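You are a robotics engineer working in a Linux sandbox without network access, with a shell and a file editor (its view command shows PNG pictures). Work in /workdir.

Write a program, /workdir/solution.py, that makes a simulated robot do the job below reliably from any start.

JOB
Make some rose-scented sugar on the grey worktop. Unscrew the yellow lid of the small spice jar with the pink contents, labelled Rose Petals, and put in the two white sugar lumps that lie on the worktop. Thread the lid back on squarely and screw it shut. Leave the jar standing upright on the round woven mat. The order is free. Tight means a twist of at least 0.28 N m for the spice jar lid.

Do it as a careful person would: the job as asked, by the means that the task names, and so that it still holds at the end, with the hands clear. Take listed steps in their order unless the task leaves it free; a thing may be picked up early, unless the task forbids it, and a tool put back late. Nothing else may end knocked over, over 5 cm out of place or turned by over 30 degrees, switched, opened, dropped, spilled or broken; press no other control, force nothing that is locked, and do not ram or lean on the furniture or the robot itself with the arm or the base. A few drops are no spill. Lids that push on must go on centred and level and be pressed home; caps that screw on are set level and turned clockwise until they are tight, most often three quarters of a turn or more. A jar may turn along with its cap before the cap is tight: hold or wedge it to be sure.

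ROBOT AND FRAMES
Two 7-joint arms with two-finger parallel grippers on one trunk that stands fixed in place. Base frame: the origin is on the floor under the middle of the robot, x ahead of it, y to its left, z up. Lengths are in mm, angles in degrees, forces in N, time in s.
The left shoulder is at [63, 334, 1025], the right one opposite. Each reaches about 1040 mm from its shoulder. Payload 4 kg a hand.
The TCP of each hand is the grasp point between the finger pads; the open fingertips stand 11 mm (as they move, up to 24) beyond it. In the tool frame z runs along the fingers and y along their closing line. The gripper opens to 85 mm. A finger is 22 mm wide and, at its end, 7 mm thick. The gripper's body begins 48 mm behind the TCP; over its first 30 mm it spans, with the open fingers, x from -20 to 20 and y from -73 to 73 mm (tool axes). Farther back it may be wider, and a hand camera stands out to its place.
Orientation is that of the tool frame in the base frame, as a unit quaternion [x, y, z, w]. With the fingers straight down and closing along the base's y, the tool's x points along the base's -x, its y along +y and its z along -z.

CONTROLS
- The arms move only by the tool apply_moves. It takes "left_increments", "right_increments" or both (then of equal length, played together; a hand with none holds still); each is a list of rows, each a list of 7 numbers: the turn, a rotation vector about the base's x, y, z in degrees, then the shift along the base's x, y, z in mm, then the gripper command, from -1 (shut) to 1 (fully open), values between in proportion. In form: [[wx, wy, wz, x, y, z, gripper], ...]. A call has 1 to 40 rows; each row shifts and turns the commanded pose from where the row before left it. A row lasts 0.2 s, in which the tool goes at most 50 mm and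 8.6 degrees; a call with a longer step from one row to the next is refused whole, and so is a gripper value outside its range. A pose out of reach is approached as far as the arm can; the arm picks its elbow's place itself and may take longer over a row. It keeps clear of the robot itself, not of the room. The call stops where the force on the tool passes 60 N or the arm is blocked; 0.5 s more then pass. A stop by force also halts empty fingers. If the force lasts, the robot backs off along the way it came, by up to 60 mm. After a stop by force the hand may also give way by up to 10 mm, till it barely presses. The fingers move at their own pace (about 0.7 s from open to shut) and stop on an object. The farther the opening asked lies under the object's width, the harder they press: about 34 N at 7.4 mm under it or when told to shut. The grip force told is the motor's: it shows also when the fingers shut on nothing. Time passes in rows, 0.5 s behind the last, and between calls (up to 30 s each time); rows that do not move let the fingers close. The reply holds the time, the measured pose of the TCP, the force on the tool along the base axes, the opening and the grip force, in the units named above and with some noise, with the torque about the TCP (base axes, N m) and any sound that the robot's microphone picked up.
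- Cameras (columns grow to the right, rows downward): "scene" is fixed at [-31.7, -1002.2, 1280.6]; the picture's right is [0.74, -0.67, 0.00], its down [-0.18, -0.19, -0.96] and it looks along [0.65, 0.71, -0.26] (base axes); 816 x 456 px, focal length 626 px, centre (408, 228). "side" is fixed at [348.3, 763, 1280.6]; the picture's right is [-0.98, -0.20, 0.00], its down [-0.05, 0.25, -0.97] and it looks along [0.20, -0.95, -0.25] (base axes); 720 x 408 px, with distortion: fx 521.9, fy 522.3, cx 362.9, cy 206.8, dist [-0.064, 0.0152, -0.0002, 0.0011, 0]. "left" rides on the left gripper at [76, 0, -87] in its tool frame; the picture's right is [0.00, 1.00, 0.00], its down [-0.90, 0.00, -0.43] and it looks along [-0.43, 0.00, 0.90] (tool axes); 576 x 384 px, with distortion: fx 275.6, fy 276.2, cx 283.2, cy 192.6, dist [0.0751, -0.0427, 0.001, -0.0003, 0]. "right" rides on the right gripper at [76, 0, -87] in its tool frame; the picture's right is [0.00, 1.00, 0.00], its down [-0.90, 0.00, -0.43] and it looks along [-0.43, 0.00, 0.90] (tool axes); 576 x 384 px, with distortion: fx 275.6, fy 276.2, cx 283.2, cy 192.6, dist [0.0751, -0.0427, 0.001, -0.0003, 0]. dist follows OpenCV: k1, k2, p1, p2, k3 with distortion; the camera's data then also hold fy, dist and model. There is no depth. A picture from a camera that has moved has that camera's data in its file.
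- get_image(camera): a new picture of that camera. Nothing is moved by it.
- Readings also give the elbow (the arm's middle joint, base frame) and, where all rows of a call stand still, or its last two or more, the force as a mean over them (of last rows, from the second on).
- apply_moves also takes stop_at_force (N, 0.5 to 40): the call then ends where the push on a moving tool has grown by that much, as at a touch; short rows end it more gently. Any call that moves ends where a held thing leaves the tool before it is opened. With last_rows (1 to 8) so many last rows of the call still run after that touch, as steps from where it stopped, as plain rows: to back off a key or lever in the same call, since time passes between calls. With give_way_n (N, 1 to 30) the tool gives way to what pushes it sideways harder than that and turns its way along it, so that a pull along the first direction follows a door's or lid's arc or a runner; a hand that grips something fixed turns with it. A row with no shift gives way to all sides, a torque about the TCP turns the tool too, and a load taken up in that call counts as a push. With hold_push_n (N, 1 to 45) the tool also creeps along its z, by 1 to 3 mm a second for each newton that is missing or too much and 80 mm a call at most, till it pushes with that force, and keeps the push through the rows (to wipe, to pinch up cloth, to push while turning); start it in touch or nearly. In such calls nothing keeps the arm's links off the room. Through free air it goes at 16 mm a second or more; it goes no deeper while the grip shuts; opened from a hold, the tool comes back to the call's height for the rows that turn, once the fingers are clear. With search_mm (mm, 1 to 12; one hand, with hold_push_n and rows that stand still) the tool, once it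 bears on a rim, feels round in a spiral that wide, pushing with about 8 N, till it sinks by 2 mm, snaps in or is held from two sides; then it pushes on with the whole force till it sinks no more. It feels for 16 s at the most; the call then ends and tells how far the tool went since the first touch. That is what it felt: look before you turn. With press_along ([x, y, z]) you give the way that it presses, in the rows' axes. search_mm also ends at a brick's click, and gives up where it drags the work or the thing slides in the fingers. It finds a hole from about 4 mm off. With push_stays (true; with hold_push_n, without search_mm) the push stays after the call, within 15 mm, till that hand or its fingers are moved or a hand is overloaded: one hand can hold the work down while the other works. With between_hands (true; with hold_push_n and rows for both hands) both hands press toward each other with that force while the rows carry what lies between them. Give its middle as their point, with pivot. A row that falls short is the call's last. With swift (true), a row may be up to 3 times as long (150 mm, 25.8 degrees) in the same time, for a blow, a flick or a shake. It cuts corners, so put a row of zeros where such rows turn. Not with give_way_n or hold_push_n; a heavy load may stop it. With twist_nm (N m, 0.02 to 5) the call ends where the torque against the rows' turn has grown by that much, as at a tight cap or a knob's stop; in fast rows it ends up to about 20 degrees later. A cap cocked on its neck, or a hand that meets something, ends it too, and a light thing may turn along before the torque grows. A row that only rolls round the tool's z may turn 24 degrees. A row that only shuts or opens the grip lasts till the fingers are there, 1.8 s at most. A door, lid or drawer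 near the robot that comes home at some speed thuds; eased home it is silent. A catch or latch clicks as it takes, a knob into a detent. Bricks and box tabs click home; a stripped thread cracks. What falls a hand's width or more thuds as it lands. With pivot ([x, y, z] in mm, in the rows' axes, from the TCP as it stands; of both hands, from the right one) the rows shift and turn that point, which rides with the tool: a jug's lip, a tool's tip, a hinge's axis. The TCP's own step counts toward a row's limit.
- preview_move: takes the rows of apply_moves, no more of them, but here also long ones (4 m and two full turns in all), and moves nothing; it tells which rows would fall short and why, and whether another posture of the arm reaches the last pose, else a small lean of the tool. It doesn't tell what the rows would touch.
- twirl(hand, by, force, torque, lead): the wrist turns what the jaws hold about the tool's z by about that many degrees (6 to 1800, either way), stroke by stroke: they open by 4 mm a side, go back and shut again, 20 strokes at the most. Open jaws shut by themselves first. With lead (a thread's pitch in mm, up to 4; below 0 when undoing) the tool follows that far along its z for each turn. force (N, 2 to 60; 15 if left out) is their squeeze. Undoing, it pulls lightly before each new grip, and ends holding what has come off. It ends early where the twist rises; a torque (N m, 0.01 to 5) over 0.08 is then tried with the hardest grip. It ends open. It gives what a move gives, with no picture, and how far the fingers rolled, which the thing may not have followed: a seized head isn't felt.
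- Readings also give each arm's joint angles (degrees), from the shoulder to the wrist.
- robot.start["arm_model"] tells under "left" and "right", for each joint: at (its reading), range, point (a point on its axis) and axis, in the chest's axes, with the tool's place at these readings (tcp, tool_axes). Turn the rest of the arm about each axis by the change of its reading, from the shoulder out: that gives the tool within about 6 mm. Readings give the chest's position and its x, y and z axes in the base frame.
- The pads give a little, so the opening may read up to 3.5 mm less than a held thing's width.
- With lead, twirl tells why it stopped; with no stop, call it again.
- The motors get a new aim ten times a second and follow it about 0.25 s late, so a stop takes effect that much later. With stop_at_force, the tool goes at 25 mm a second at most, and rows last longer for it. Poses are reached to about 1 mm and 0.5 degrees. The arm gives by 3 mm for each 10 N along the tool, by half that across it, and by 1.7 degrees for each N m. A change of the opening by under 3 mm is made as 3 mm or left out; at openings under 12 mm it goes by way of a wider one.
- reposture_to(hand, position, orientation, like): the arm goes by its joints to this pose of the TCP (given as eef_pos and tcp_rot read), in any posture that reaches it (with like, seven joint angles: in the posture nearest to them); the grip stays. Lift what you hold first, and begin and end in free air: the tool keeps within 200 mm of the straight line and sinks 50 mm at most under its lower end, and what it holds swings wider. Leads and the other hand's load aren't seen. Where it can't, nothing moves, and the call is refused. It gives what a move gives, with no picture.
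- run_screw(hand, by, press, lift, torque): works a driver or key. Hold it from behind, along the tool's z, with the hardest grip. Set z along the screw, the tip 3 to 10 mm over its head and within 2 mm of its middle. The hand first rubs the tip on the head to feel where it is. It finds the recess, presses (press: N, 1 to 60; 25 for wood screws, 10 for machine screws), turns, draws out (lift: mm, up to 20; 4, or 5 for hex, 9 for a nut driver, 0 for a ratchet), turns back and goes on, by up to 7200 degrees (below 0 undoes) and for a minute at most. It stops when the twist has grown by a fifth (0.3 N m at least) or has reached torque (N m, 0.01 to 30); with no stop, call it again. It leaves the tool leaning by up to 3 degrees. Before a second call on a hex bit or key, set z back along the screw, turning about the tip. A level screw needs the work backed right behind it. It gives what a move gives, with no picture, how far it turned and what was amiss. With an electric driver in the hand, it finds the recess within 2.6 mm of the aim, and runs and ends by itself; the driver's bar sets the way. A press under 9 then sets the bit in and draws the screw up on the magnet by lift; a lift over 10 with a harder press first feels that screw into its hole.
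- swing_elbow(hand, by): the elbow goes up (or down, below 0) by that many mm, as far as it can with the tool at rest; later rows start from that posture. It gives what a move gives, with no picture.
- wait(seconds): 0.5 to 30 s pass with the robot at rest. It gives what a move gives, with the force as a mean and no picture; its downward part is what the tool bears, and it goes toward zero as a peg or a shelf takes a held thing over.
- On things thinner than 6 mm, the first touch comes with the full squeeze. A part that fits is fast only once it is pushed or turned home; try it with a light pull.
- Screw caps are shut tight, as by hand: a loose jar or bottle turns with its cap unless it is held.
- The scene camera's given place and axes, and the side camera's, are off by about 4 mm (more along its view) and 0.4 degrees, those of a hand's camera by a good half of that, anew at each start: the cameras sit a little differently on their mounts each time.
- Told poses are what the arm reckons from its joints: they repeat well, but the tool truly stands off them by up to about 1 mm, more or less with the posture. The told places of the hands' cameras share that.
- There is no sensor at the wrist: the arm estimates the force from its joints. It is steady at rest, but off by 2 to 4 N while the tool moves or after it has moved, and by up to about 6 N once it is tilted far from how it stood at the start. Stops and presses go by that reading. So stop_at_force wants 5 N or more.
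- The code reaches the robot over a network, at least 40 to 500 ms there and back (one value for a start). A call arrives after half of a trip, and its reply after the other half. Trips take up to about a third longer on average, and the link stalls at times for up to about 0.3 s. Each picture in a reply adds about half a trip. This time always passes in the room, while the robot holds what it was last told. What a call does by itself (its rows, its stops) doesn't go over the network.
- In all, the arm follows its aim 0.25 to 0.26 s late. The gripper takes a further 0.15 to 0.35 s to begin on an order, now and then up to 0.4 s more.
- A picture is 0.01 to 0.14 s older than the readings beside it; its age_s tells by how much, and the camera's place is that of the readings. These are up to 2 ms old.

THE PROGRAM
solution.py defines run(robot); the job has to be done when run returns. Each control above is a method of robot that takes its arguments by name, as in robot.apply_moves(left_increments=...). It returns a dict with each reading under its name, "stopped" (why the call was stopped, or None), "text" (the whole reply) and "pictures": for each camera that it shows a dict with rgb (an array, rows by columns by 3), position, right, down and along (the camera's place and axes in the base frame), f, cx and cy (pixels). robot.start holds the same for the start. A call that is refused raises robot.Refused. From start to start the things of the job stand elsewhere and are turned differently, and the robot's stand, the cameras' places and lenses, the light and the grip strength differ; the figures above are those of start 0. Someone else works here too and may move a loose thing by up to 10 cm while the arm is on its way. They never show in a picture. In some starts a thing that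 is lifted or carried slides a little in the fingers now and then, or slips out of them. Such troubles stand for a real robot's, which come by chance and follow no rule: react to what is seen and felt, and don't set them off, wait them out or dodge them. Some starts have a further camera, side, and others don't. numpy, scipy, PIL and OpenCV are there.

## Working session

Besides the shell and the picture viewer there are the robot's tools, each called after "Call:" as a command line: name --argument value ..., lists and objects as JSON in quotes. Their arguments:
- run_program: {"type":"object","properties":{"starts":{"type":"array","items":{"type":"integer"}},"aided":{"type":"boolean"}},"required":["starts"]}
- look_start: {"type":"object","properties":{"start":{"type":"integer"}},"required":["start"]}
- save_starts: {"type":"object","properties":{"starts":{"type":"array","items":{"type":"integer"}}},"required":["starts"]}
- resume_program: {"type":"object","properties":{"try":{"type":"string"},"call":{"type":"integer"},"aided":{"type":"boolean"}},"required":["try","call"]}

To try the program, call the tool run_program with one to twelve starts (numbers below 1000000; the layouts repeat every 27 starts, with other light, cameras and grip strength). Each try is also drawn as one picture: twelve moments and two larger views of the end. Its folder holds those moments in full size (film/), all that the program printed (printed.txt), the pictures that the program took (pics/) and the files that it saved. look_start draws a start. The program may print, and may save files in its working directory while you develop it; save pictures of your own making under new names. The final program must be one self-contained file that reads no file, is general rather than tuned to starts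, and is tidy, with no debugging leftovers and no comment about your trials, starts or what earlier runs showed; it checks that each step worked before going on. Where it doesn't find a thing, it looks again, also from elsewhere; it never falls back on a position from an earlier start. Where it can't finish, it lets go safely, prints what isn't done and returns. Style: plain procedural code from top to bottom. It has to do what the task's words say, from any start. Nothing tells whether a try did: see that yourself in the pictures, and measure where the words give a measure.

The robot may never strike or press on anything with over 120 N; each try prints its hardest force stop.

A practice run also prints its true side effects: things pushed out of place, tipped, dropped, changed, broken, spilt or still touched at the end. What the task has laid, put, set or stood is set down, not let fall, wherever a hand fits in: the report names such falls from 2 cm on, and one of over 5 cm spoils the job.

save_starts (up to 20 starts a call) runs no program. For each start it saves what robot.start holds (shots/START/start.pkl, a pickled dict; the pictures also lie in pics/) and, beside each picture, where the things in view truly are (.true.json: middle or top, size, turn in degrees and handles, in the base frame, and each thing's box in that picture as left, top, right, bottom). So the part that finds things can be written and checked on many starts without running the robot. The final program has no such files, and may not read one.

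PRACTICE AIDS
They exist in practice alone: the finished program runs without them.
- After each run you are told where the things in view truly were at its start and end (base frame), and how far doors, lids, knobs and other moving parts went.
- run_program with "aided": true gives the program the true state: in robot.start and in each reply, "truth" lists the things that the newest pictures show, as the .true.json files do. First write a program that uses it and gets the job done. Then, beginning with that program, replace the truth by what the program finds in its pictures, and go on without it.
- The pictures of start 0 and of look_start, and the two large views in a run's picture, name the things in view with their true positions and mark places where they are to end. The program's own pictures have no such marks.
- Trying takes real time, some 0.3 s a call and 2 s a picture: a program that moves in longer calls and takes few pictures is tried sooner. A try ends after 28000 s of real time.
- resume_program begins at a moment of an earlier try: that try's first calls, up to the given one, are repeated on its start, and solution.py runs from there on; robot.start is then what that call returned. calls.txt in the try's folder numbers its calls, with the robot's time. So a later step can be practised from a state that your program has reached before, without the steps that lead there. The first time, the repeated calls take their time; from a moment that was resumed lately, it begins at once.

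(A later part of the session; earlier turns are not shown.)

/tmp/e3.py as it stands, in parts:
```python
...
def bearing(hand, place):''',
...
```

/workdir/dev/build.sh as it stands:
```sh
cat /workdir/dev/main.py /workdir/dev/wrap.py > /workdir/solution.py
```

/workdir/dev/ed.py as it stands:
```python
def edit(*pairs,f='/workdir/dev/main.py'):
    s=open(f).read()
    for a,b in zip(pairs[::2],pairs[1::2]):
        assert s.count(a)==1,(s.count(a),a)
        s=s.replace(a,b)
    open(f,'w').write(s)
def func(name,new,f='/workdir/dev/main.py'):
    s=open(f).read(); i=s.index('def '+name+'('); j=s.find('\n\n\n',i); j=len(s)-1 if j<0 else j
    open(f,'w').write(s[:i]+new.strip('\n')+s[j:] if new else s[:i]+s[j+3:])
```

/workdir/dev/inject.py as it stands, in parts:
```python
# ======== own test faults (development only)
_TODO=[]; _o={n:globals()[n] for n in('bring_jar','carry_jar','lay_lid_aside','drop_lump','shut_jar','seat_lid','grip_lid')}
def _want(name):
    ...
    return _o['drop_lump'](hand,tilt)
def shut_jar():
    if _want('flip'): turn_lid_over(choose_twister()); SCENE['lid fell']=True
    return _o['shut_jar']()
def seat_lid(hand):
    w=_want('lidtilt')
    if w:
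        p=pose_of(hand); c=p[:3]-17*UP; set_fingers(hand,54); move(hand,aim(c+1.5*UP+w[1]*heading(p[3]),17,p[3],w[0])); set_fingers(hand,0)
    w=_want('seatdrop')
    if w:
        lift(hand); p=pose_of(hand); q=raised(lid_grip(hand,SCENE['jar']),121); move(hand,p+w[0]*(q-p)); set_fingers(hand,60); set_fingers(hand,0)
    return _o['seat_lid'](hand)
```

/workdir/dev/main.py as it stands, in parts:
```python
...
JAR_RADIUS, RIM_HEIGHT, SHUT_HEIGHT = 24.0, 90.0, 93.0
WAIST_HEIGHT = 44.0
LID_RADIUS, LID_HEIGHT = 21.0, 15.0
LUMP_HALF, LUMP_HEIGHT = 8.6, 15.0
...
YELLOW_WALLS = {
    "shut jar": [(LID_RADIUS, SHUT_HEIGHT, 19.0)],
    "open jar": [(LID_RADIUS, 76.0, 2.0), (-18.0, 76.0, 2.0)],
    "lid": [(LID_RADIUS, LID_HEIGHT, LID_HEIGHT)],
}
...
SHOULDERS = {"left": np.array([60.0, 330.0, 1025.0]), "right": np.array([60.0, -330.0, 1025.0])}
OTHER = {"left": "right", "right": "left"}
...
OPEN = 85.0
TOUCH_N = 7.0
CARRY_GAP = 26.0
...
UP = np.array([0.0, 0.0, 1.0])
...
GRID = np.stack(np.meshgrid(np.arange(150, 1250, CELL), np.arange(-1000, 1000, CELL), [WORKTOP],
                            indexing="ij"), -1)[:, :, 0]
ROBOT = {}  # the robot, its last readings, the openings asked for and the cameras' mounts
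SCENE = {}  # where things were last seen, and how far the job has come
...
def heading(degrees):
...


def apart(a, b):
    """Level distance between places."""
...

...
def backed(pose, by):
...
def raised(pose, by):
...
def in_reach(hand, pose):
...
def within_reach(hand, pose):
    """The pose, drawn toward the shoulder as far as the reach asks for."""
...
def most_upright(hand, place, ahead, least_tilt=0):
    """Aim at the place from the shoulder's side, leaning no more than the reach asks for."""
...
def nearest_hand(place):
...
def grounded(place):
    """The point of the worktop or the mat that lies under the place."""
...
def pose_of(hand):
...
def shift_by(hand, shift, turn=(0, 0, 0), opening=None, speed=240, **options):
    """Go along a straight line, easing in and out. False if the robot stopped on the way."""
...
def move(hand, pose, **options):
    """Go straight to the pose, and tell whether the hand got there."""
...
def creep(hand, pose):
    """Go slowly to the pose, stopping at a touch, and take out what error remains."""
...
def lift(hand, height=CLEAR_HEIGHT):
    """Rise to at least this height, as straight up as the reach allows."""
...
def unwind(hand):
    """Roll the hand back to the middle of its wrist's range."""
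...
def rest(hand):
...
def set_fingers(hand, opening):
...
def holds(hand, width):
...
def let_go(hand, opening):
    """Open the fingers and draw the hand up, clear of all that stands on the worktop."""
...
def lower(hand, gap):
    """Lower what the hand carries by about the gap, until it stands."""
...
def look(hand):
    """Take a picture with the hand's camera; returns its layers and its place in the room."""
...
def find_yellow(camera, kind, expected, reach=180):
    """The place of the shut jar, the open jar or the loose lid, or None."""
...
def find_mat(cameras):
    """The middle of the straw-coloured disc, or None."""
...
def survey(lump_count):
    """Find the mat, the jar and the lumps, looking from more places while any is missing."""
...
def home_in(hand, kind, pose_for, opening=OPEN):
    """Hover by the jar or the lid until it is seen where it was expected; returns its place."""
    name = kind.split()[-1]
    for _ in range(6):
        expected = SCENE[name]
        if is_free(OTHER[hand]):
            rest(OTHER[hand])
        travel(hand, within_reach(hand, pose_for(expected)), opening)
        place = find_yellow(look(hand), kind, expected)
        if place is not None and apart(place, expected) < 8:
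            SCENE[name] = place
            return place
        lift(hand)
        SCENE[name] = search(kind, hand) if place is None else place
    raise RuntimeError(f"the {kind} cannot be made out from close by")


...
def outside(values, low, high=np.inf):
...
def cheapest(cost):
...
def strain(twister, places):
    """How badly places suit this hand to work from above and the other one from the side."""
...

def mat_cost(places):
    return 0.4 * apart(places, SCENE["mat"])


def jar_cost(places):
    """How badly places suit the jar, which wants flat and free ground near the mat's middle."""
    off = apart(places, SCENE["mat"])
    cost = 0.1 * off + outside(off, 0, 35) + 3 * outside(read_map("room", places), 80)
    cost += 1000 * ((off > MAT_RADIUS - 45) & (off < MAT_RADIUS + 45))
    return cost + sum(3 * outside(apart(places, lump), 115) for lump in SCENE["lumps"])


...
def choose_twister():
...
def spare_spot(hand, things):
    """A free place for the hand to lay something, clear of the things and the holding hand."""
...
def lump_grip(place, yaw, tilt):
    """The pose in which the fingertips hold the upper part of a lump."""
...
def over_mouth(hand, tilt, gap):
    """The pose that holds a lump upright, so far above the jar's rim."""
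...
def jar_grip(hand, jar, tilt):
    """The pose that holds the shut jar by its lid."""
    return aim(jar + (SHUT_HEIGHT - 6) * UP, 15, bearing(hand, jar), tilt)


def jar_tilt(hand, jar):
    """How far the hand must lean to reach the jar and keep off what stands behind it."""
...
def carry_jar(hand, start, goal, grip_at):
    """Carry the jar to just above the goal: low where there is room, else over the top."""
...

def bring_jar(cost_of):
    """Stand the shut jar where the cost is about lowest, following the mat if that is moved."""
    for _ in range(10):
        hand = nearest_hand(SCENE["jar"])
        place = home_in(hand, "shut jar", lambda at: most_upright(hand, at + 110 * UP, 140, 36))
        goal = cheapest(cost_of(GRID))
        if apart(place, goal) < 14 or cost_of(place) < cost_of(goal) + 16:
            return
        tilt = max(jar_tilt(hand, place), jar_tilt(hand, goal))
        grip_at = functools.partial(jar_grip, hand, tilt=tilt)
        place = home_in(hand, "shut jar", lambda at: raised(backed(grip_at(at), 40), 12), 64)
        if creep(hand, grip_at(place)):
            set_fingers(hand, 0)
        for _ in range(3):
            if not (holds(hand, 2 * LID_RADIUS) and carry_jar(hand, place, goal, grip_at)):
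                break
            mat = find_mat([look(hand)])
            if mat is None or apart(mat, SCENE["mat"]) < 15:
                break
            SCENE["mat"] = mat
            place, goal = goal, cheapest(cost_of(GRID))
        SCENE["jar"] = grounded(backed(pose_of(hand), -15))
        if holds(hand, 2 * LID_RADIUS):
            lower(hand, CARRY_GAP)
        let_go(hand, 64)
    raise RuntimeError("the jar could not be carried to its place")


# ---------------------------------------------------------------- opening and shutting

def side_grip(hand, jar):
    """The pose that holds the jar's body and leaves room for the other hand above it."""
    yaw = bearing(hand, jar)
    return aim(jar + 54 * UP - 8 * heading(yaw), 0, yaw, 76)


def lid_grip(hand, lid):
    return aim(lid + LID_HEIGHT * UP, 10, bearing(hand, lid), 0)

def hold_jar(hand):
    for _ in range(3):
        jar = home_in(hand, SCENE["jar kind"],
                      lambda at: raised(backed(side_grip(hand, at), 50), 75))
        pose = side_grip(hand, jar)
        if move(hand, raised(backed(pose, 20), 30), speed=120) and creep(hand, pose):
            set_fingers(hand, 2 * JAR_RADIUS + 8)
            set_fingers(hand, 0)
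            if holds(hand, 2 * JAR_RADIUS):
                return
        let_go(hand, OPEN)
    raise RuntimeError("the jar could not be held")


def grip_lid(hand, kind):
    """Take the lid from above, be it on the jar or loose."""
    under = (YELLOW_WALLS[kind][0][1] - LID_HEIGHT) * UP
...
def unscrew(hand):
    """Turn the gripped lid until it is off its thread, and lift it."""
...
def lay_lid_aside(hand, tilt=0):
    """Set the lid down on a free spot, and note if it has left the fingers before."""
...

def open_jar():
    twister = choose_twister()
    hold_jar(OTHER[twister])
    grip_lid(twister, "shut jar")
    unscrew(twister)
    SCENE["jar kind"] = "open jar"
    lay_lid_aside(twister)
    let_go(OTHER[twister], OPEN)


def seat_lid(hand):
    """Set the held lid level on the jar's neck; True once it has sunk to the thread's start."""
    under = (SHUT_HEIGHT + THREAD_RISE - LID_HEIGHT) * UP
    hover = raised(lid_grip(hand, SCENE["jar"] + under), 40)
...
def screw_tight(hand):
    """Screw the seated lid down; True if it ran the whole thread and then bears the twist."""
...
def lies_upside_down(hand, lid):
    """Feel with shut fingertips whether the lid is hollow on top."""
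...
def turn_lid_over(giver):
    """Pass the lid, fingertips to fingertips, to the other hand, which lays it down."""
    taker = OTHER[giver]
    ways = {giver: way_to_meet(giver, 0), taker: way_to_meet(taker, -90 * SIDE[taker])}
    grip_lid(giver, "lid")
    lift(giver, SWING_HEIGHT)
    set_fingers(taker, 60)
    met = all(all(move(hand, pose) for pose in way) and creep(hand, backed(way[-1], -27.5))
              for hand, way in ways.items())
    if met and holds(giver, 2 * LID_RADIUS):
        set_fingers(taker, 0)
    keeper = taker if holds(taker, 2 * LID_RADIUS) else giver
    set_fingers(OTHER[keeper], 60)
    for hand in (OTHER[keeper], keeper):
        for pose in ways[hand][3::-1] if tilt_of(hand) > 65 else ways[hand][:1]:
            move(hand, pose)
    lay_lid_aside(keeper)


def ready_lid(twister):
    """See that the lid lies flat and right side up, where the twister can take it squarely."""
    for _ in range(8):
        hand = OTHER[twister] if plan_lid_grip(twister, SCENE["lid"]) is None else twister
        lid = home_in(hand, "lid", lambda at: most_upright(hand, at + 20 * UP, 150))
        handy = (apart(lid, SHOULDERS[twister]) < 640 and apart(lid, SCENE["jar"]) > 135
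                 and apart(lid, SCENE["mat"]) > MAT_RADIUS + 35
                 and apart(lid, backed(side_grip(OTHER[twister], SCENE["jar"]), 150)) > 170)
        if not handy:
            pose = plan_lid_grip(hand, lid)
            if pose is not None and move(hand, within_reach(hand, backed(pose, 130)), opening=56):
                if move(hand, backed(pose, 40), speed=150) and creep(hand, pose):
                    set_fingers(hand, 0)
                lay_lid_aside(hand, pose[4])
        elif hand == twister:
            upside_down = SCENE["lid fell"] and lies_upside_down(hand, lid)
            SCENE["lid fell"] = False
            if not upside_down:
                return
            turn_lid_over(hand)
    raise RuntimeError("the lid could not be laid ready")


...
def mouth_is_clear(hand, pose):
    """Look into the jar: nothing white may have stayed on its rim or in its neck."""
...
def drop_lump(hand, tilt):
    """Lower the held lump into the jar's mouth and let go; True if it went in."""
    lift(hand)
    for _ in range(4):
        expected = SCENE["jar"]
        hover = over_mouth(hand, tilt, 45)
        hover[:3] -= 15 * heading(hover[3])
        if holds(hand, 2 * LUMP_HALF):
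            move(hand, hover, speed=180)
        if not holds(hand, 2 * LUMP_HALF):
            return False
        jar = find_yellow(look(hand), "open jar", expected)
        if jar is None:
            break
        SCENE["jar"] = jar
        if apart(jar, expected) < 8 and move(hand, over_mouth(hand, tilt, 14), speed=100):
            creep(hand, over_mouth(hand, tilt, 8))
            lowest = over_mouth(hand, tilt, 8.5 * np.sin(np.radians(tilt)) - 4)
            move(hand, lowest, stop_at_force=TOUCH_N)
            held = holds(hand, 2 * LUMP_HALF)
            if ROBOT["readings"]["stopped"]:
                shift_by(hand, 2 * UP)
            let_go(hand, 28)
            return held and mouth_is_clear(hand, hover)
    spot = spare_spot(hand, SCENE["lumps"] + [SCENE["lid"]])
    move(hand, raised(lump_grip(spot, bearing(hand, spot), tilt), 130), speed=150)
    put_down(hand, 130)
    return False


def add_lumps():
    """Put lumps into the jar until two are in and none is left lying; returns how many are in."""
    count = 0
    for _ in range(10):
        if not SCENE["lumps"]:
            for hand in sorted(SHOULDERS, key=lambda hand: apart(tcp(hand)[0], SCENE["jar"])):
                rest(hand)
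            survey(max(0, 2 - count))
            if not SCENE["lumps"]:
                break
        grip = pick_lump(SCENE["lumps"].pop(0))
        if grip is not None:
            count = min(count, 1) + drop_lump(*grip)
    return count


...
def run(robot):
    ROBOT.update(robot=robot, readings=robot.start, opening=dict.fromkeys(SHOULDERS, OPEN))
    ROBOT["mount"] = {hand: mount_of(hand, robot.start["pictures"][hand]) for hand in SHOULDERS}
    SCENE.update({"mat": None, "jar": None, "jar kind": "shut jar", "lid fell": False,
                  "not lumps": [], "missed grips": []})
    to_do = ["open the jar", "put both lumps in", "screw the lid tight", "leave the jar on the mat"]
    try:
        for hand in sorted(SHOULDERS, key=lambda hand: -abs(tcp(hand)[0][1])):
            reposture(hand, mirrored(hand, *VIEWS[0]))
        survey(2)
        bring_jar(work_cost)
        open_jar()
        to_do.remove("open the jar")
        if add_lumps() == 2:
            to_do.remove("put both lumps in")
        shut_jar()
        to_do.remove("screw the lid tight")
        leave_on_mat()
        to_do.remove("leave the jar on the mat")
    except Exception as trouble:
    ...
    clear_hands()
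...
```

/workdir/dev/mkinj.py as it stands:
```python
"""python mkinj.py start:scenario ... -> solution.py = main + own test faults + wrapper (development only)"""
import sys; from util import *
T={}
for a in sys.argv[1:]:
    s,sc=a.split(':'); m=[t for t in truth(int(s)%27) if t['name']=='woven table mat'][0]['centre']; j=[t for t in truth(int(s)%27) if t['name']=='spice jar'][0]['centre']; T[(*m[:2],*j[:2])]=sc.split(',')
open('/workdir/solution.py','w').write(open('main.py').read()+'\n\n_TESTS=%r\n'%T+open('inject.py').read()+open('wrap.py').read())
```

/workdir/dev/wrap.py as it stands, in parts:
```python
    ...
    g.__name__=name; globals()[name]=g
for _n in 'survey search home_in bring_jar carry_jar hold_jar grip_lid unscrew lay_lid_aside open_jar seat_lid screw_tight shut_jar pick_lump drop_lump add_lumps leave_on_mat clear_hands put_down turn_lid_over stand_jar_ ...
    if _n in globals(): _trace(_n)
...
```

View /workdir/dev/t.png

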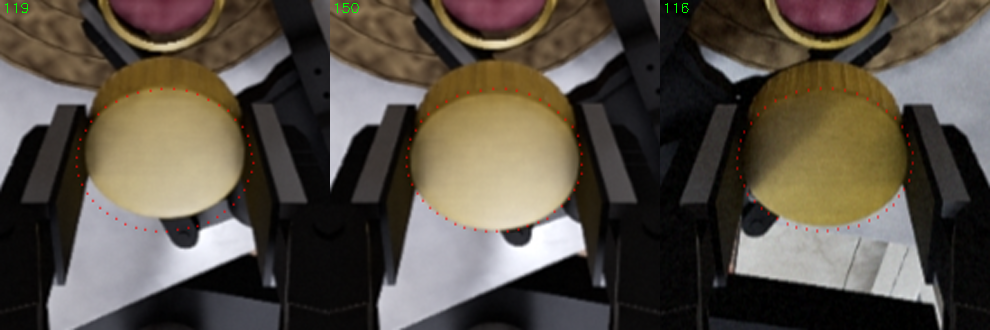

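```bash
cd /workdir/dev; cat > /tmp/e5.py <<'EOF'
import sys; sys.path.insert(0,'/workdir/dev')
from ed import *
func('bring_jar','''
def bring_jar(cost_of):
    """Stand the jar where the cost is about lowest, following the mat if that is moved."""
    kind = SCENE["jar kind"]
    width = 2 * (LID_RADIUS if kind == "shut jar" else NECK_RADIUS)
    for _ in range(10):
        hand = nearest_hand(SCENE["jar"])
        place = home_in(hand, kind, lambda at: most_upright(hand, at + 110 * UP, 140, 36))
        goal = cheapest(cost_of(GRID))
        if apart(place, goal) < 14 or cost_of(place) < cost_of(goal) + 16:
            return
        tilt = max(jar_tilt(hand, place), jar_tilt(hand, goal))
        grip_at = functools.partial(jar_grip, hand, tilt=tilt)
        place = home_in(hand, kind, lambda at: raised(backed(grip_at(at), 40), 12), 64)
        if creep(hand, grip_at(place)):
            set_fingers(hand, 0)
        for _ in range(3):
            if not (holds(hand, width) and carry_jar(hand, place, goal, grip_at)):
                break
            mat = find_mat([look(hand)])
            if mat is None or apart(mat, SCENE["mat"]) < 15:
                break
            SCENE["mat"] = mat
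            place, goal = goal, cheapest(cost_of(GRID))
        SCENE["jar"] = grounded(backed(pose_of(hand), -15))
        if holds(hand, width):
            lower(hand, CARRY_GAP)
        let_go(hand, 64)
    raise RuntimeError("the jar could not be carried to its place")


def ready_jar():
    """See that the jar stands within reach of both hands; returns the one that is to twist."""
    if strain(choose_twister(), SCENE["jar"]) > 120:
        bring_jar(work_cost)
    return choose_twister()
''')
func('hold_jar','''
def hold_jar(hand):
    """Hold the jar's body from the side; False if it has been moved or the grip misses."""
    expected = SCENE["jar"]
    jar = home_in(hand, SCENE["jar kind"], lambda at: raised(backed(side_grip(hand, at), 50), 75))
    if apart(jar, expected) > 25:
        return False
    pose = side_grip(hand, jar)
    if move(hand, raised(backed(pose, 20), 30), speed=120) and creep(hand, pose):
        set_fingers(hand, 2 * JAR_RADIUS + 8)
        set_fingers(hand, 0)
        if holds(hand, 2 * JAR_RADIUS):
            return True
    let_go(hand, OPEN)
    return False
''')
func('open_jar','''
def open_jar():
    for _ in range(4):
        twister = ready_jar()
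        if hold_jar(OTHER[twister]):
            grip_lid(twister, "shut jar")
            unscrew(twister)
            SCENE["jar kind"] = "open jar"
            lay_lid_aside(twister)
            let_go(OTHER[twister], OPEN)
            return
    raise RuntimeError("the jar could not be held")
''')
edit('''    twister = choose_twister()
    for _ in range(5):
        ready_lid(twister)
        hold_jar(OTHER[twister])
''','''    for _ in range(6):
        twister = ready_jar()
        ready_lid(twister)
        if not hold_jar(OTHER[twister]):
            continue
''',
'WAIST_HEIGHT = 44.0\n','NECK_RADIUS, WAIST_HEIGHT = 19.0, 44.0\n',
'"""The pose that holds the shut jar by its lid."""','"""The pose that holds the jar by its lid or its neck."""',
'''    return cost + sum(3 * outside(apart(places, lump), 115) for lump in SCENE["lumps"])
''','''    return cost + sum(3 * outside(apart(places, thing), 115) for thing in small_things())
''',
'''def mat_cost(places):''','''def small_things():
    """The places of the lumps and, while it is off, the lid."""
    return SCENE["lumps"] + ([SCENE["lid"]] if SCENE["jar kind"] == "open jar" else [])


def mat_cost(places):''',
'''spare_spot(hand, SCENE["lumps"] + [SCENE["lid"]])''','spare_spot(hand, small_things())')
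EOF
python /tmp/e5.py; grep -n "def grip_lid" -A14 main.py | head -3
```

```text
911:def grip_lid(hand, kind):
912-    """Take the lid from above, be it on the jar or loose."""
913-    under = (YELLOW_WALLS[kind][0][1] - LID_HEIGHT) * UP
```

```bash
cd /workdir/dev; cat > /tmp/e6.py <<'EOF'
import sys; sys.path.insert(0,'/workdir/dev')
from ed import *
func('hold_jar','''
def hold_jar(hand):
    """Hold the jar's body from the side; False if it has been moved or the grip misses."""
    expected = SCENE["jar"]
    jar = home_in(hand, SCENE["jar kind"], lambda at: raised(backed(side_grip(hand, at), 50), 75))
    if apart(jar, expected) > 25:
        return False
    pose = side_grip(hand, jar)
    if move(hand, raised(backed(pose, 20), 30), speed=120) and creep(hand, pose):
        set_fingers(hand, 2 * JAR_RADIUS + 8)
        set_fingers(hand, 0)
    return holds(hand, 2 * JAR_RADIUS)
''')
func('grip_lid','''
def grip_lid(hand, kind):
    """Take the lid from above, on the jar or loose; False if it has been moved or is missed."""
    if kind == "lid":
        expected = SCENE["lid"]
        if apart(home_in(hand, kind, lambda at: most_upright(hand, at, 165)), expected) > 25:
            return False
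    under = (YELLOW_WALLS[kind][0][1] - LID_HEIGHT) * UP
    place = home_in(hand, kind, lambda at: raised(lid_grip(hand, at + under), 40), 60)
    if creep(hand, lid_grip(hand, place + under)):
        set_fingers(hand, 0)
    if holds(hand, 2 * LID_RADIUS):
        return True
    let_go(hand, 60)
    return False
''')
func('open_jar','''
def open_jar():
    for _ in range(5):
        twister = ready_jar()
        if hold_jar(OTHER[twister]) and grip_lid(twister, "shut jar"):
            unscrew(twister)
            SCENE["jar kind"] = "open jar"
            lay_lid_aside(twister)
        rest(twister)
        let_go(OTHER[twister], OPEN)
        if SCENE["jar kind"] == "open jar":
            return
    raise RuntimeError("the jar and its lid could not be gripped")
''')
func('shut_jar','''
def shut_jar():
    for _ in range(7):
        twister = ready_jar()
        ready_lid(twister)
        if hold_jar(OTHER[twister]) and grip_lid(twister, "lid"):
            seated = seat_lid(twister)
            if seated and screw_tight(twister):
                SCENE["jar kind"] = "shut jar"
                let_go(twister, 60)
                unwind(twister)
            else:
                if seated:
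                    unscrew(twister)
                lay_lid_aside(twister)
        rest(twister)
        let_go(OTHER[twister], OPEN)
        if SCENE["jar kind"] == "shut jar":
            return
    raise RuntimeError("the lid could not be screwed on")
''')
edit('''    grip_lid(giver, "lid")
    lift(giver''','''    lift(giver''',
'"""Pass the lid, fingertips to fingertips, to the other hand, which lays it down."""','"""Pass the gripped lid, fingertips to fingertips, to the other hand, which lays it down."""',
'''            upside_down = SCENE["lid fell"] and lies_upside_down(hand, lid)
            SCENE["lid fell"] = False
            if not upside_down:
                return
            turn_lid_over(hand)
''','''            if not (SCENE["lid fell"] and lies_upside_down(hand, lid)):
                SCENE["lid fell"] = False
                return
            if grip_lid(hand, "lid"):
                turn_lid_over(hand)
''',
'''    for _ in range(8):
        hand = OTHER[twister] if''','''    for _ in range(10):
        hand = OTHER[twister] if''')
func('drop_lump','''
def release_in_mouth(hand, tilt):
    """Sink the lump into the neck as far as the fingers fit, and let it go."""
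    move(hand, over_mouth(hand, tilt, 8.5 * np.sin(np.radians(tilt)) - 4), stop_at_force=TOUCH_N)
    SCENE["lump slipped"] |= not holds(hand, 2 * LUMP_HALF)
    if ROBOT["readings"]["stopped"]:
        shift_by(hand, 2 * UP)
    let_go(hand, 28)


def drop_lump(hand, tilt):
    """Put the held lump into the jar, or back on the worktop; True if it went in."""
    lift(hand)
    for _ in range(4):
        expected = SCENE["jar"]
        hover = over_mouth(hand, tilt, 45)
        hover[:3] -= 15 * heading(hover[3])
        if holds(hand, 2 * LUMP_HALF):
            move(hand, hover, speed=180)
        if not holds(hand, 2 * LUMP_HALF):
            return False
        jar = find_yellow(look(hand), "open jar", expected)
        if jar is None:
            break
        SCENE["jar"] = jar
        if apart(jar, expected) < 8:
            move(hand, over_mouth(hand, tilt, 14), speed=100)
            if creep(hand, over_mouth(hand, tilt, 8)):
                release_in_mouth(hand, tilt)
                return mouth_is_clear(hand, hover)
    spot = spare_spot(hand, small_things())
    lift(hand)
    move(hand, raised(lump_grip(spot, bearing(hand, spot), tilt), 130), speed=150)
    lower(hand, 130)
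    let_go(hand, 40)
    SCENE["lumps"] = []
    return False
''')
func('put_down','')
edit('''            survey(max(0, 2 - count))
''','''            survey(max(2 - count, SCENE["lump slipped"]))
''','''                  "not lumps": [], "missed grips": []})''','''                  "lump slipped": False, "not lumps": [], "missed grips": []})''')
edit('''    if _want('flip'): turn_lid_over(choose_twister()); SCENE['lid fell']=True
''','''    if _want('flip'): grip_lid(choose_twister(),'lid'); turn_lid_over(choose_twister()); SCENE['lid fell']=True
''',f='/workdir/dev/inject.py')
open('/workdir/dev/inject.py','a').write('''_o.update(hold_jar=hold_jar,pick_lump=pick_lump)
def _shove_jar(w):
    old=SCENE['jar']; goal=old+[w[0],w[1],0]; _o['bring_jar'](lambda p:apart(p,goal))
    for h in SHOULDERS: lift(h); rest(h)
    SCENE['jar']=old
def hold_jar(hand):
    w=_want('movejar' if SCENE['jar kind']=='open jar' else 'moveshut')
    if w: _shove_jar(w)
    w=SCENE['jar kind']=='open jar' and _want('movelid')
    if w:
        h=OTHER[hand]; old=SCENE['lid']; _o['grip_lid'](h,'lid'); p=grounded(old+[w[0],w[1],0]); lift(h); move(h,within_reach(h,raised(lid_grip(h,p),60))); lower(h,60); let_go(h,64); SCENE['lid']=old
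    return _o['hold_jar'](hand)
def pick_lump(place):
    w=_want('movejarlump')
    if w: _shove_jar(w)
    w=_want('movelump')
    if w: place=place+[w[0],w[1],0]
    return _o['pick_lump'](place)
''')
EOF
python /tmp/e6.py; python mkinj.py 1112:movejar/10/-95,movelump/90/40 1125:moveshut/0/-98,movejarlump/-70/-60 1114:movejar/85/20,movelid/-60/70 1119:movejarlump/90/-10,movelump/-95/0,movelid/80/50 1107:movejarlump/-65/0,tip/0.3/180 111:none
```

```text
(no output)
```

Call:
run_program --starts '[1112,1125,1114,1119,1107,111]' --aided true

```text
start 1112: the program ran to its end; ended at 482 s after 228 calls; force stops 0; side effects: none; picture: runs/019_start1112/film.png
truly, at the start (base frame, mm): spice jar middle [709.0, -457.0, 935.0], turned -29.0 degrees; woven table mat middle [731.0, -18.0, 894.0], turned 117.0 degrees; sugar lump middle [448.0, -374.0, 897.0], turned -13.0 degrees; sugar lump middle [470.0, 125.0, 897.0], turned 63.0 degrees; dishwasher program dial middle [408.0, 90.0, 772.0], turned to 0.0 degrees (shut 0.0, open 240.0); dishwasher power button middle [417.0, 150.0, 766.0], slid to -0.0 (shut 0.0, open 2.0)
truly, at the end (base frame, mm): spice jar middle [726.0, -15.0, 943.0], turned 9.0 degrees; woven table mat middle [731.0, -18.0, 894.0], turned 117.0 degrees; sugar lump middle [718.0, -13.0, 924.0], turned 29.0 degrees; sugar lump middle [725.0, -15.0, 909.0], turned 35.0 degrees; hanging mug middle [887.0, 509.0, 1317.0], turned -90.0 degrees; hanging mug middle [887.0, 649.0, 1317.0], turned -90.0 degrees; coffee grinder middle [910.0, -740.0, 1045.0], turned -90.0 degrees
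truly, parts that move: dishwasher program dial turns from 0 (shut) to 240 (open) degrees: 0 at the start, 0 to 0 on the way, 0 at the end; dishwasher power button slides from 0 (shut) to 2 (open) mm: -0 at the start, -0 to -0 on the way, -0 at the end; extractor switch turns from -8 (shut) to 8 (open) degrees: -8 at the start, -8 to -8 on the way, -8 at the end; coffee grinder speed dial turns from 0 (shut) to 120 (open) degrees: 0 at the start, 0 to 0 on the way, 0 at the end
The job is done.
t=482

start 1125: the program ran to its end; ended at 530 s after 284 calls; force stops 0; side effects: none; picture: runs/019_start1125/film.png
truly, at the start (base frame, mm): spice jar middle [704.0, -437.0, 935.0], turned -132.0 degrees; woven table mat middle [711.0, 28.0, 894.0], turned 0.0 degrees; sugar lump middle [721.0, -177.0, 897.0], turned -91.0 degrees; sugar lump middle [502.0, 143.0, 897.0], turned 165.0 degrees; dishwasher program dial middle [408.0, 90.0, 772.0], turned to 0.0 degrees (shut 0.0, open 240.0); dishwasher power button middle [417.0, 150.0, 766.0], slid to -0.0 (shut 0.0, open 2.0)
truly, at the end (base frame, mm): spice jar middle [707.0, 27.0, 943.0], turned -100.0 degrees; woven table mat middle [711.0, 28.0, 894.0], turned 0.0 degrees; sugar lump middle [701.0, 18.0, 910.0], turned -37.0 degrees; sugar lump middle [715.0, 29.0, 909.0], turned 136.0 degrees; hanging mug middle [887.0, 509.0, 1317.0], turned -90.0 degrees; hanging mug middle [887.0, 649.0, 1317.0], turned -90.0 degrees; coffee grinder speed dial middle [839.0, -740.0, 986.0], turned to 0.0 degrees (shut 0.0, open 120.0); spice jar lid middle [927.0, -430.0, 976.0], turned -69.0 degrees; spice jar lid middle [937.0, -580.0, 976.0], turned -81.0 degrees; spice jar middle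 [927.0, -430.0, 935.0], turned -69.0 degrees; coffee grinder middle [910.0, -740.0, 1045.0], turned -90.0 degrees
truly, parts that move: dishwasher program dial turns from 0 (shut) to 240 (open) degrees: 0 at the start, 0 to 0 on the way, 0 at the end; dishwasher power button slides from 0 (shut) to 2 (open) mm: -0 at the start, -0 to -0 on the way, -0 at the end; extractor switch turns from -8 (shut) to 8 (open) degrees: -8 at the start, -8 to -8 on the way, -8 at the end; coffee grinder speed dial turns from 0 (shut) to 120 (open) degrees: 0 at the start, 0 to 0 on the way, 0 at the end; dishwasher start button slides from 0 (shut) to 2 (open) mm: -0 at the start, -0 to -0 on the way, -0 at the end; cutlery drawer slides from 0 (shut) to 368 (open) mm: 0 at the start, 0 to 0 on the way, 0 at the end
The job is done.
t=530

start 1114: the program ran to its end; ended at 450 s after 231 calls; force stops 0; side effects: none; picture: runs/019_start1114/film.png
truly, at the start (base frame, mm): spice jar middle [774.0, -661.0, 935.0], turned 155.0 degrees; woven table mat middle [691.0, -193.0, 894.0], turned 172.0 degrees; sugar lump middle [766.0, -343.0, 897.0], turned 168.0 degrees; sugar lump middle [643.0, 182.0, 897.0], turned 106.0 degrees; dishwasher program dial middle [408.0, 90.0, 772.0], turned to 0.0 degrees (shut 0.0, open 240.0); dishwasher power button middle [417.0, 150.0, 766.0], slid to -0.0 (shut 0.0, open 2.0); dishwasher start button middle [417.0, -190.0, 766.0], slid to -0.0 (shut 0.0, open 2.0)
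truly, at the end (base frame, mm): spice jar middle [656.0, -204.0, 943.0], turned -176.0 degrees; woven table mat middle [691.0, -195.0, 894.0], turned 172.0 degrees; sugar lump middle [655.0, -203.0, 909.0], turned -175.0 degrees; sugar lump middle [649.0, -197.0, 924.0], turned 90.0 degrees; spice jar lid middle [656.0, -204.0, 984.0], turned 113.0 degrees; coffee grinder speed dial middle [839.0, -740.0, 986.0], turned to 0.0 degrees (shut 0.0, open 120.0); cutlery drawer middle [628.0, -443.0, 708.0], slid to 0.0 (shut 0.0, open 368.0); spice jar lid middle [951.0, -430.0, 976.0], turned -69.0 degrees; coffee grinder middle [910.0, -740.0, 1045.0], turned -90.0 degrees
truly, parts that move: dishwasher program dial turns from 0 (shut) to 240 (open) degrees: 0 at the start, 0 to 0 on the way, 0 at the end; dishwasher power button slides from 0 (shut) to 2 (open) mm: -0 at the start, -0 to -0 on the way, -0 at the end; dishwasher start button slides from 0 (shut) to 2 (open) mm: -0 at the start, -0 to -0 on the way, -0 at the end; extractor switch turns from -8 (shut) to 8 (open) degrees: -8 at the start, -8 to -8 on the way, -8 at the end; coffee grinder speed dial turns from 0 (shut) to 120 (open) degrees: 0 at the start, 0 to 0 on the way, 0 at the end; air fryer temperature dial turns from 0 (shut) to 270 (open) degrees: 0 at the start, 0 to 0 on the way, 0 at the end; air fryer basket slides from 0 (shut) to 195 (open) mm: 0 at the start, 0 to 0 on the way, 0 at the end; cutlery drawer slides from 0 (shut) to 368 (open) mm: 0 at the start, 0 to 0 on the way, 0 at the end
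The job is done.
t=450

start 1119: the program ran to its end; ended at 555 s after 254 calls; force stops 0; side effects: none; picture: runs/019_start1119/film.png
truly, at the start (base frame, mm): spice jar middle [798.0, -350.0, 935.0], turned 130.0 degrees; woven table mat middle [674.0, 113.0, 894.0], turned 174.0 degrees; sugar lump middle [573.0, -383.0, 897.0], turned 110.0 degrees; sugar lump middle [494.0, 6.0, 897.0], turned -20.0 degrees
truly, at the end (base frame, mm): spice jar middle [641.0, 125.0, 943.0], turned 173.0 degrees; woven table mat middle [675.0, 118.0, 894.0], turned 174.0 degrees; sugar lump middle [641.0, 125.0, 909.0], turned 157.0 degrees; sugar lump middle [641.0, 125.0, 924.0], turned -17.0 degrees; spice jar lid middle [890.0, -501.0, 976.0], turned -81.0 degrees; spice jar lid middle [880.0, -351.0, 976.0], turned -69.0 degrees; spice jar middle [890.0, -501.0, 935.0], turned -81.0 degrees; coffee grinder speed dial middle [839.0, -740.0, 986.0], turned to 0.0 degrees (shut 0.0, open 120.0); spice jar lid middle [641.0, 125.0, 984.0], turned 78.0 degrees; spice jar middle [880.0, -351.0, 935.0], turned -69.0 degrees
truly, parts that move: extractor switch turns from -8 (shut) to 8 (open) degrees: -8 at the start, -8 to -8 on the way, -8 at the end; dishwasher program dial turns from 0 (shut) to 240 (open) degrees: 0 at the start, 0 to 0 on the way, 0 at the end; coffee grinder speed dial turns from 0 (shut) to 120 (open) degrees: 0 at the start, 0 to 0 on the way, 0 at the end
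The job is done.
t=554

start 1107: the program ran to its end; ended at 543 s after 234 calls; force stops 0; side effects: none; picture: runs/019_start1107/film.png
truly, at the start (base frame, mm): spice jar middle [810.0, -601.0, 935.0], turned -163.0 degrees; woven table mat middle [530.0, -119.0, 894.0], turned 103.0 degrees; sugar lump middle [428.0, -522.0, 897.0], turned -101.0 degrees; sugar lump middle [725.0, 120.0, 897.0], turned 35.0 degrees; dishwasher program dial middle [408.0, 90.0, 772.0], turned to 0.0 degrees (shut 0.0, open 240.0); dishwasher power button middle [417.0, 150.0, 766.0], slid to -0.0 (shut 0.0, open 2.0); dishwasher start button middle [417.0, -190.0, 766.0], slid to -0.0 (shut 0.0, open 2.0)
truly, at the end (base frame, mm): spice jar middle [533.0, -122.0, 943.0], turned 91.0 degrees; woven table mat middle [530.0, -121.0, 894.0], turned 103.0 degrees; sugar lump middle [538.0, -127.0, 924.0], turned -63.0 degrees; sugar lump middle [534.0, -122.0, 909.0], turned 46.0 degrees; spice jar lid middle [890.0, -526.0, 976.0], turned -81.0 degrees; spice jar lid middle [880.0, -376.0, 976.0], turned -69.0 degrees; spice jar middle [890.0, -526.0, 935.0], turned -81.0 degrees; coffee grinder speed dial middle [839.0, -740.0, 986.0], turned to 0.0 degrees (shut 0.0, open 120.0); hanging mug middle [887.0, 649.0, 1317.0], turned -90.0 degrees; spice jar lid middle [533.0, -122.0, 984.0], turned 4.0 degrees; spice jar middle [880.0, -376.0, 935.0], turned -69.0 degrees; cutlery drawer middle [628.0, -443.0, 708.0], slid to 0.0 (shut 0.0, open 368.0); coffee grinder middle [910.0, -740.0, 1045.0], turned -90.0 degrees
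truly, parts that move: dishwasher program dial turns from 0 (shut) to 240 (open) degrees: 0 at the start, 0 to 0 on the way, 0 at the end; dishwasher power button slides from 0 (shut) to 2 (open) mm: -0 at the start, -0 to -0 on the way, -0 at the end; dishwasher start button slides from 0 (shut) to 2 (open) mm: -0 at the start, -0 to -0 on the way, -0 at the end; extractor switch turns from -8 (shut) to 8 (open) degrees: -8 at the start, -8 to -8 on the way, -8 at the end; coffee grinder speed dial turns from 0 (shut) to 120 (open) degrees: 0 at the start, 0 to 0 on the way, 0 at the end; cutlery drawer slides from 0 (shut) to 368 (open) mm: 0 at the start, 0 to 0 on the way, 0 at the end; air fryer basket slides from 0 (shut) to 195 (open) mm: 0 at the start, 0 to 0 on the way, 0 at the end; serving tool drawer slides from 0 (shut) to 368 (open) mm: 0 at the start, 0 to 0 on the way, 0 at the end
The job is done.
t=542

start 111: the program ran to its end; ended at 348 s after 149 calls; force stops 0; side effects: none; picture: runs/019_start111/film.png
truly, at the start (base frame, mm): spice jar middle [913.0, -533.0, 935.0], turned -36.0 degrees; woven table mat middle [601.0, 32.0, 894.0], turned 20.0 degrees; sugar lump middle [682.0, -345.0, 897.0], turned -143.0 degrees; sugar lump middle [711.0, 224.0, 897.0], turned -12.0 degrees
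truly, at the end (base frame, mm): spice jar middle [572.0, 50.0, 943.0], turned 21.0 degrees; woven table mat middle [603.0, 33.0, 894.0], turned 20.0 degrees; sugar lump middle [572.0, 50.0, 909.0], turned -140.0 degrees; sugar lump middle [566.0, 57.0, 924.0], turned -38.0 degrees; hanging mug middle [887.0, 509.0, 1317.0], turned -90.0 degrees; spice jar lid middle [890.0, -383.0, 976.0], turned -81.0 degrees; coffee grinder speed dial middle [839.0, -740.0, 986.0], turned to 0.0 degrees (shut 0.0, open 120.0); spice jar middle [890.0, -383.0, 935.0], turned -81.0 degrees; cutlery drawer middle [628.0, -443.0, 708.0], slid to 0.0 (shut 0.0, open 368.0)
truly, parts that move: extractor switch turns from -8 (shut) to 8 (open) degrees: -8 at the start, -8 to -8 on the way, -8 at the end; dishwasher program dial turns from 0 (shut) to 240 (open) degrees: 0 at the start, 0 to 0 on the way, 0 at the end; coffee grinder speed dial turns from 0 (shut) to 120 (open) degrees: 0 at the start, 0 to 0 on the way, 0 at the end; cutlery drawer slides from 0 (shut) to 368 (open) mm: 0 at the start, 0 to 0 on the way, 0 at the end
The job is done.
t=348
```

```bash
cd /workdir/dev; cp main.py main_v019.py
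python ev.py 019 | cut -c5-400 | sed 's/holdL gripR unscrewR layR/OPEN/; s/holdR gripL unscrewL layL/OPEN/; s/t sank and bears again, or is held from //'; grep -A30 "INJECT movejar" ../runs/019_start1114/trace.txt | grep -o "w[0-9.]*/[34][0-9]" | head -3
```

```text
start111 survey carryR OPEN pick dropR pick dropL survey readyL holdR gripL seatL screwL survey | The job is done. t=348 
start1107 survey carryR <<tip/0.3/180>> F search stand turnR carryR OPEN pick <<movejarlump/-65/0>> carryR dropL F survey pick dropL [#137 'thud'] pick dropR survey carryR readyR holdL gripR seatR !S screwR survey | The job is done. t=542 
start1112 survey carryR OPEN pick <<movelump/90/40>> dropR [#71 'thud'] pick dropR survey readyR holdL <<movejar/10/-95>> carryR F readyR layR holdL gripR seatR !S screwR survey carryR survey | The job is done. t=482 
start1114 survey carryR OPEN pick dropR pick dropR survey readyR holdL <<movejar/85/20>> carryR <<movelid/-60/70>> F carryR readyR searchL layR holdL gripR seatR screwR survey | The job is done. t=450 
start1119 survey carryR OPEN pick <<movejarlump/90/-10>> carryL <<movelump/-95/0>> dropR !S !S !S !S !S !S !S !S !S F survey pick dropL [#123 'thud'] pick dropL survey carryL readyL holdR <<movelid/80/50>> gripL F readyL holdR gripL seatL !S screwL survey | The job is done. t=554 
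start1125 survey carryR holdL <<moveshut/0/-98>> carryR F OPEN pick <<movejarlump/-70/-60>> carryR dropR F survey pick dropR pick dropR survey readyR layR holdL gripR seatR screwR survey carryR [#234 ow 2 (right hand)': 'the held thing left] F carryR [#245 ow 6 (right hand)': 'the held thing left] !S F search carryR survey | The job is done. t=530 
w36.3/42
w36.3/42
w36.3/42
```

```bash
cd /workdir/dev; cat > /tmp/e7.py <<'EOF'
import sys; sys.path.insert(0,'/workdir/dev')
from ed import *
edit('''        jar = find_yellow(look(hand), "open jar", expected)
        if jar is None:
            break
        SCENE["jar"] = jar
''','''        jar = find_yellow(look(hand), "open jar", expected)
        if jar is None:
            break
        SCENE["jar"] = jar
        if not in_reach(hand, over_mouth(hand, tilt, 14)):
            break
''')
EOF
python /tmp/e7.py; sh build.sh; python -c "
import random; random.seed(5)
L=[24,25,26,10,5,18,20,21,13,4,17,16]+list(range(27))+[24,25,26,10,2,7,14,22,23]
S=[27*random.randrange(100,37000)+l for l in L]
for i in range(0,48,12): print(S[i:i+12])"
```

```text
[454704, 637117, 940598, 54010, 826610, 443385, 94466, 280254, 203026, 660559, 832697, 439009]
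[676431, 964846, 183116, 443883, 25897, 386186, 724902, 497239, 324872, 691803, 285103, 129989]
[248250, 789817, 226895, 236697, 5848, 12113, 373320, 383986, 296183, 297291, 514615, 557708]
[354642, 956851, 365066, 324159, 351079, 680804, 531397, 40853, 641797, 736871, 296374, 260519]
```

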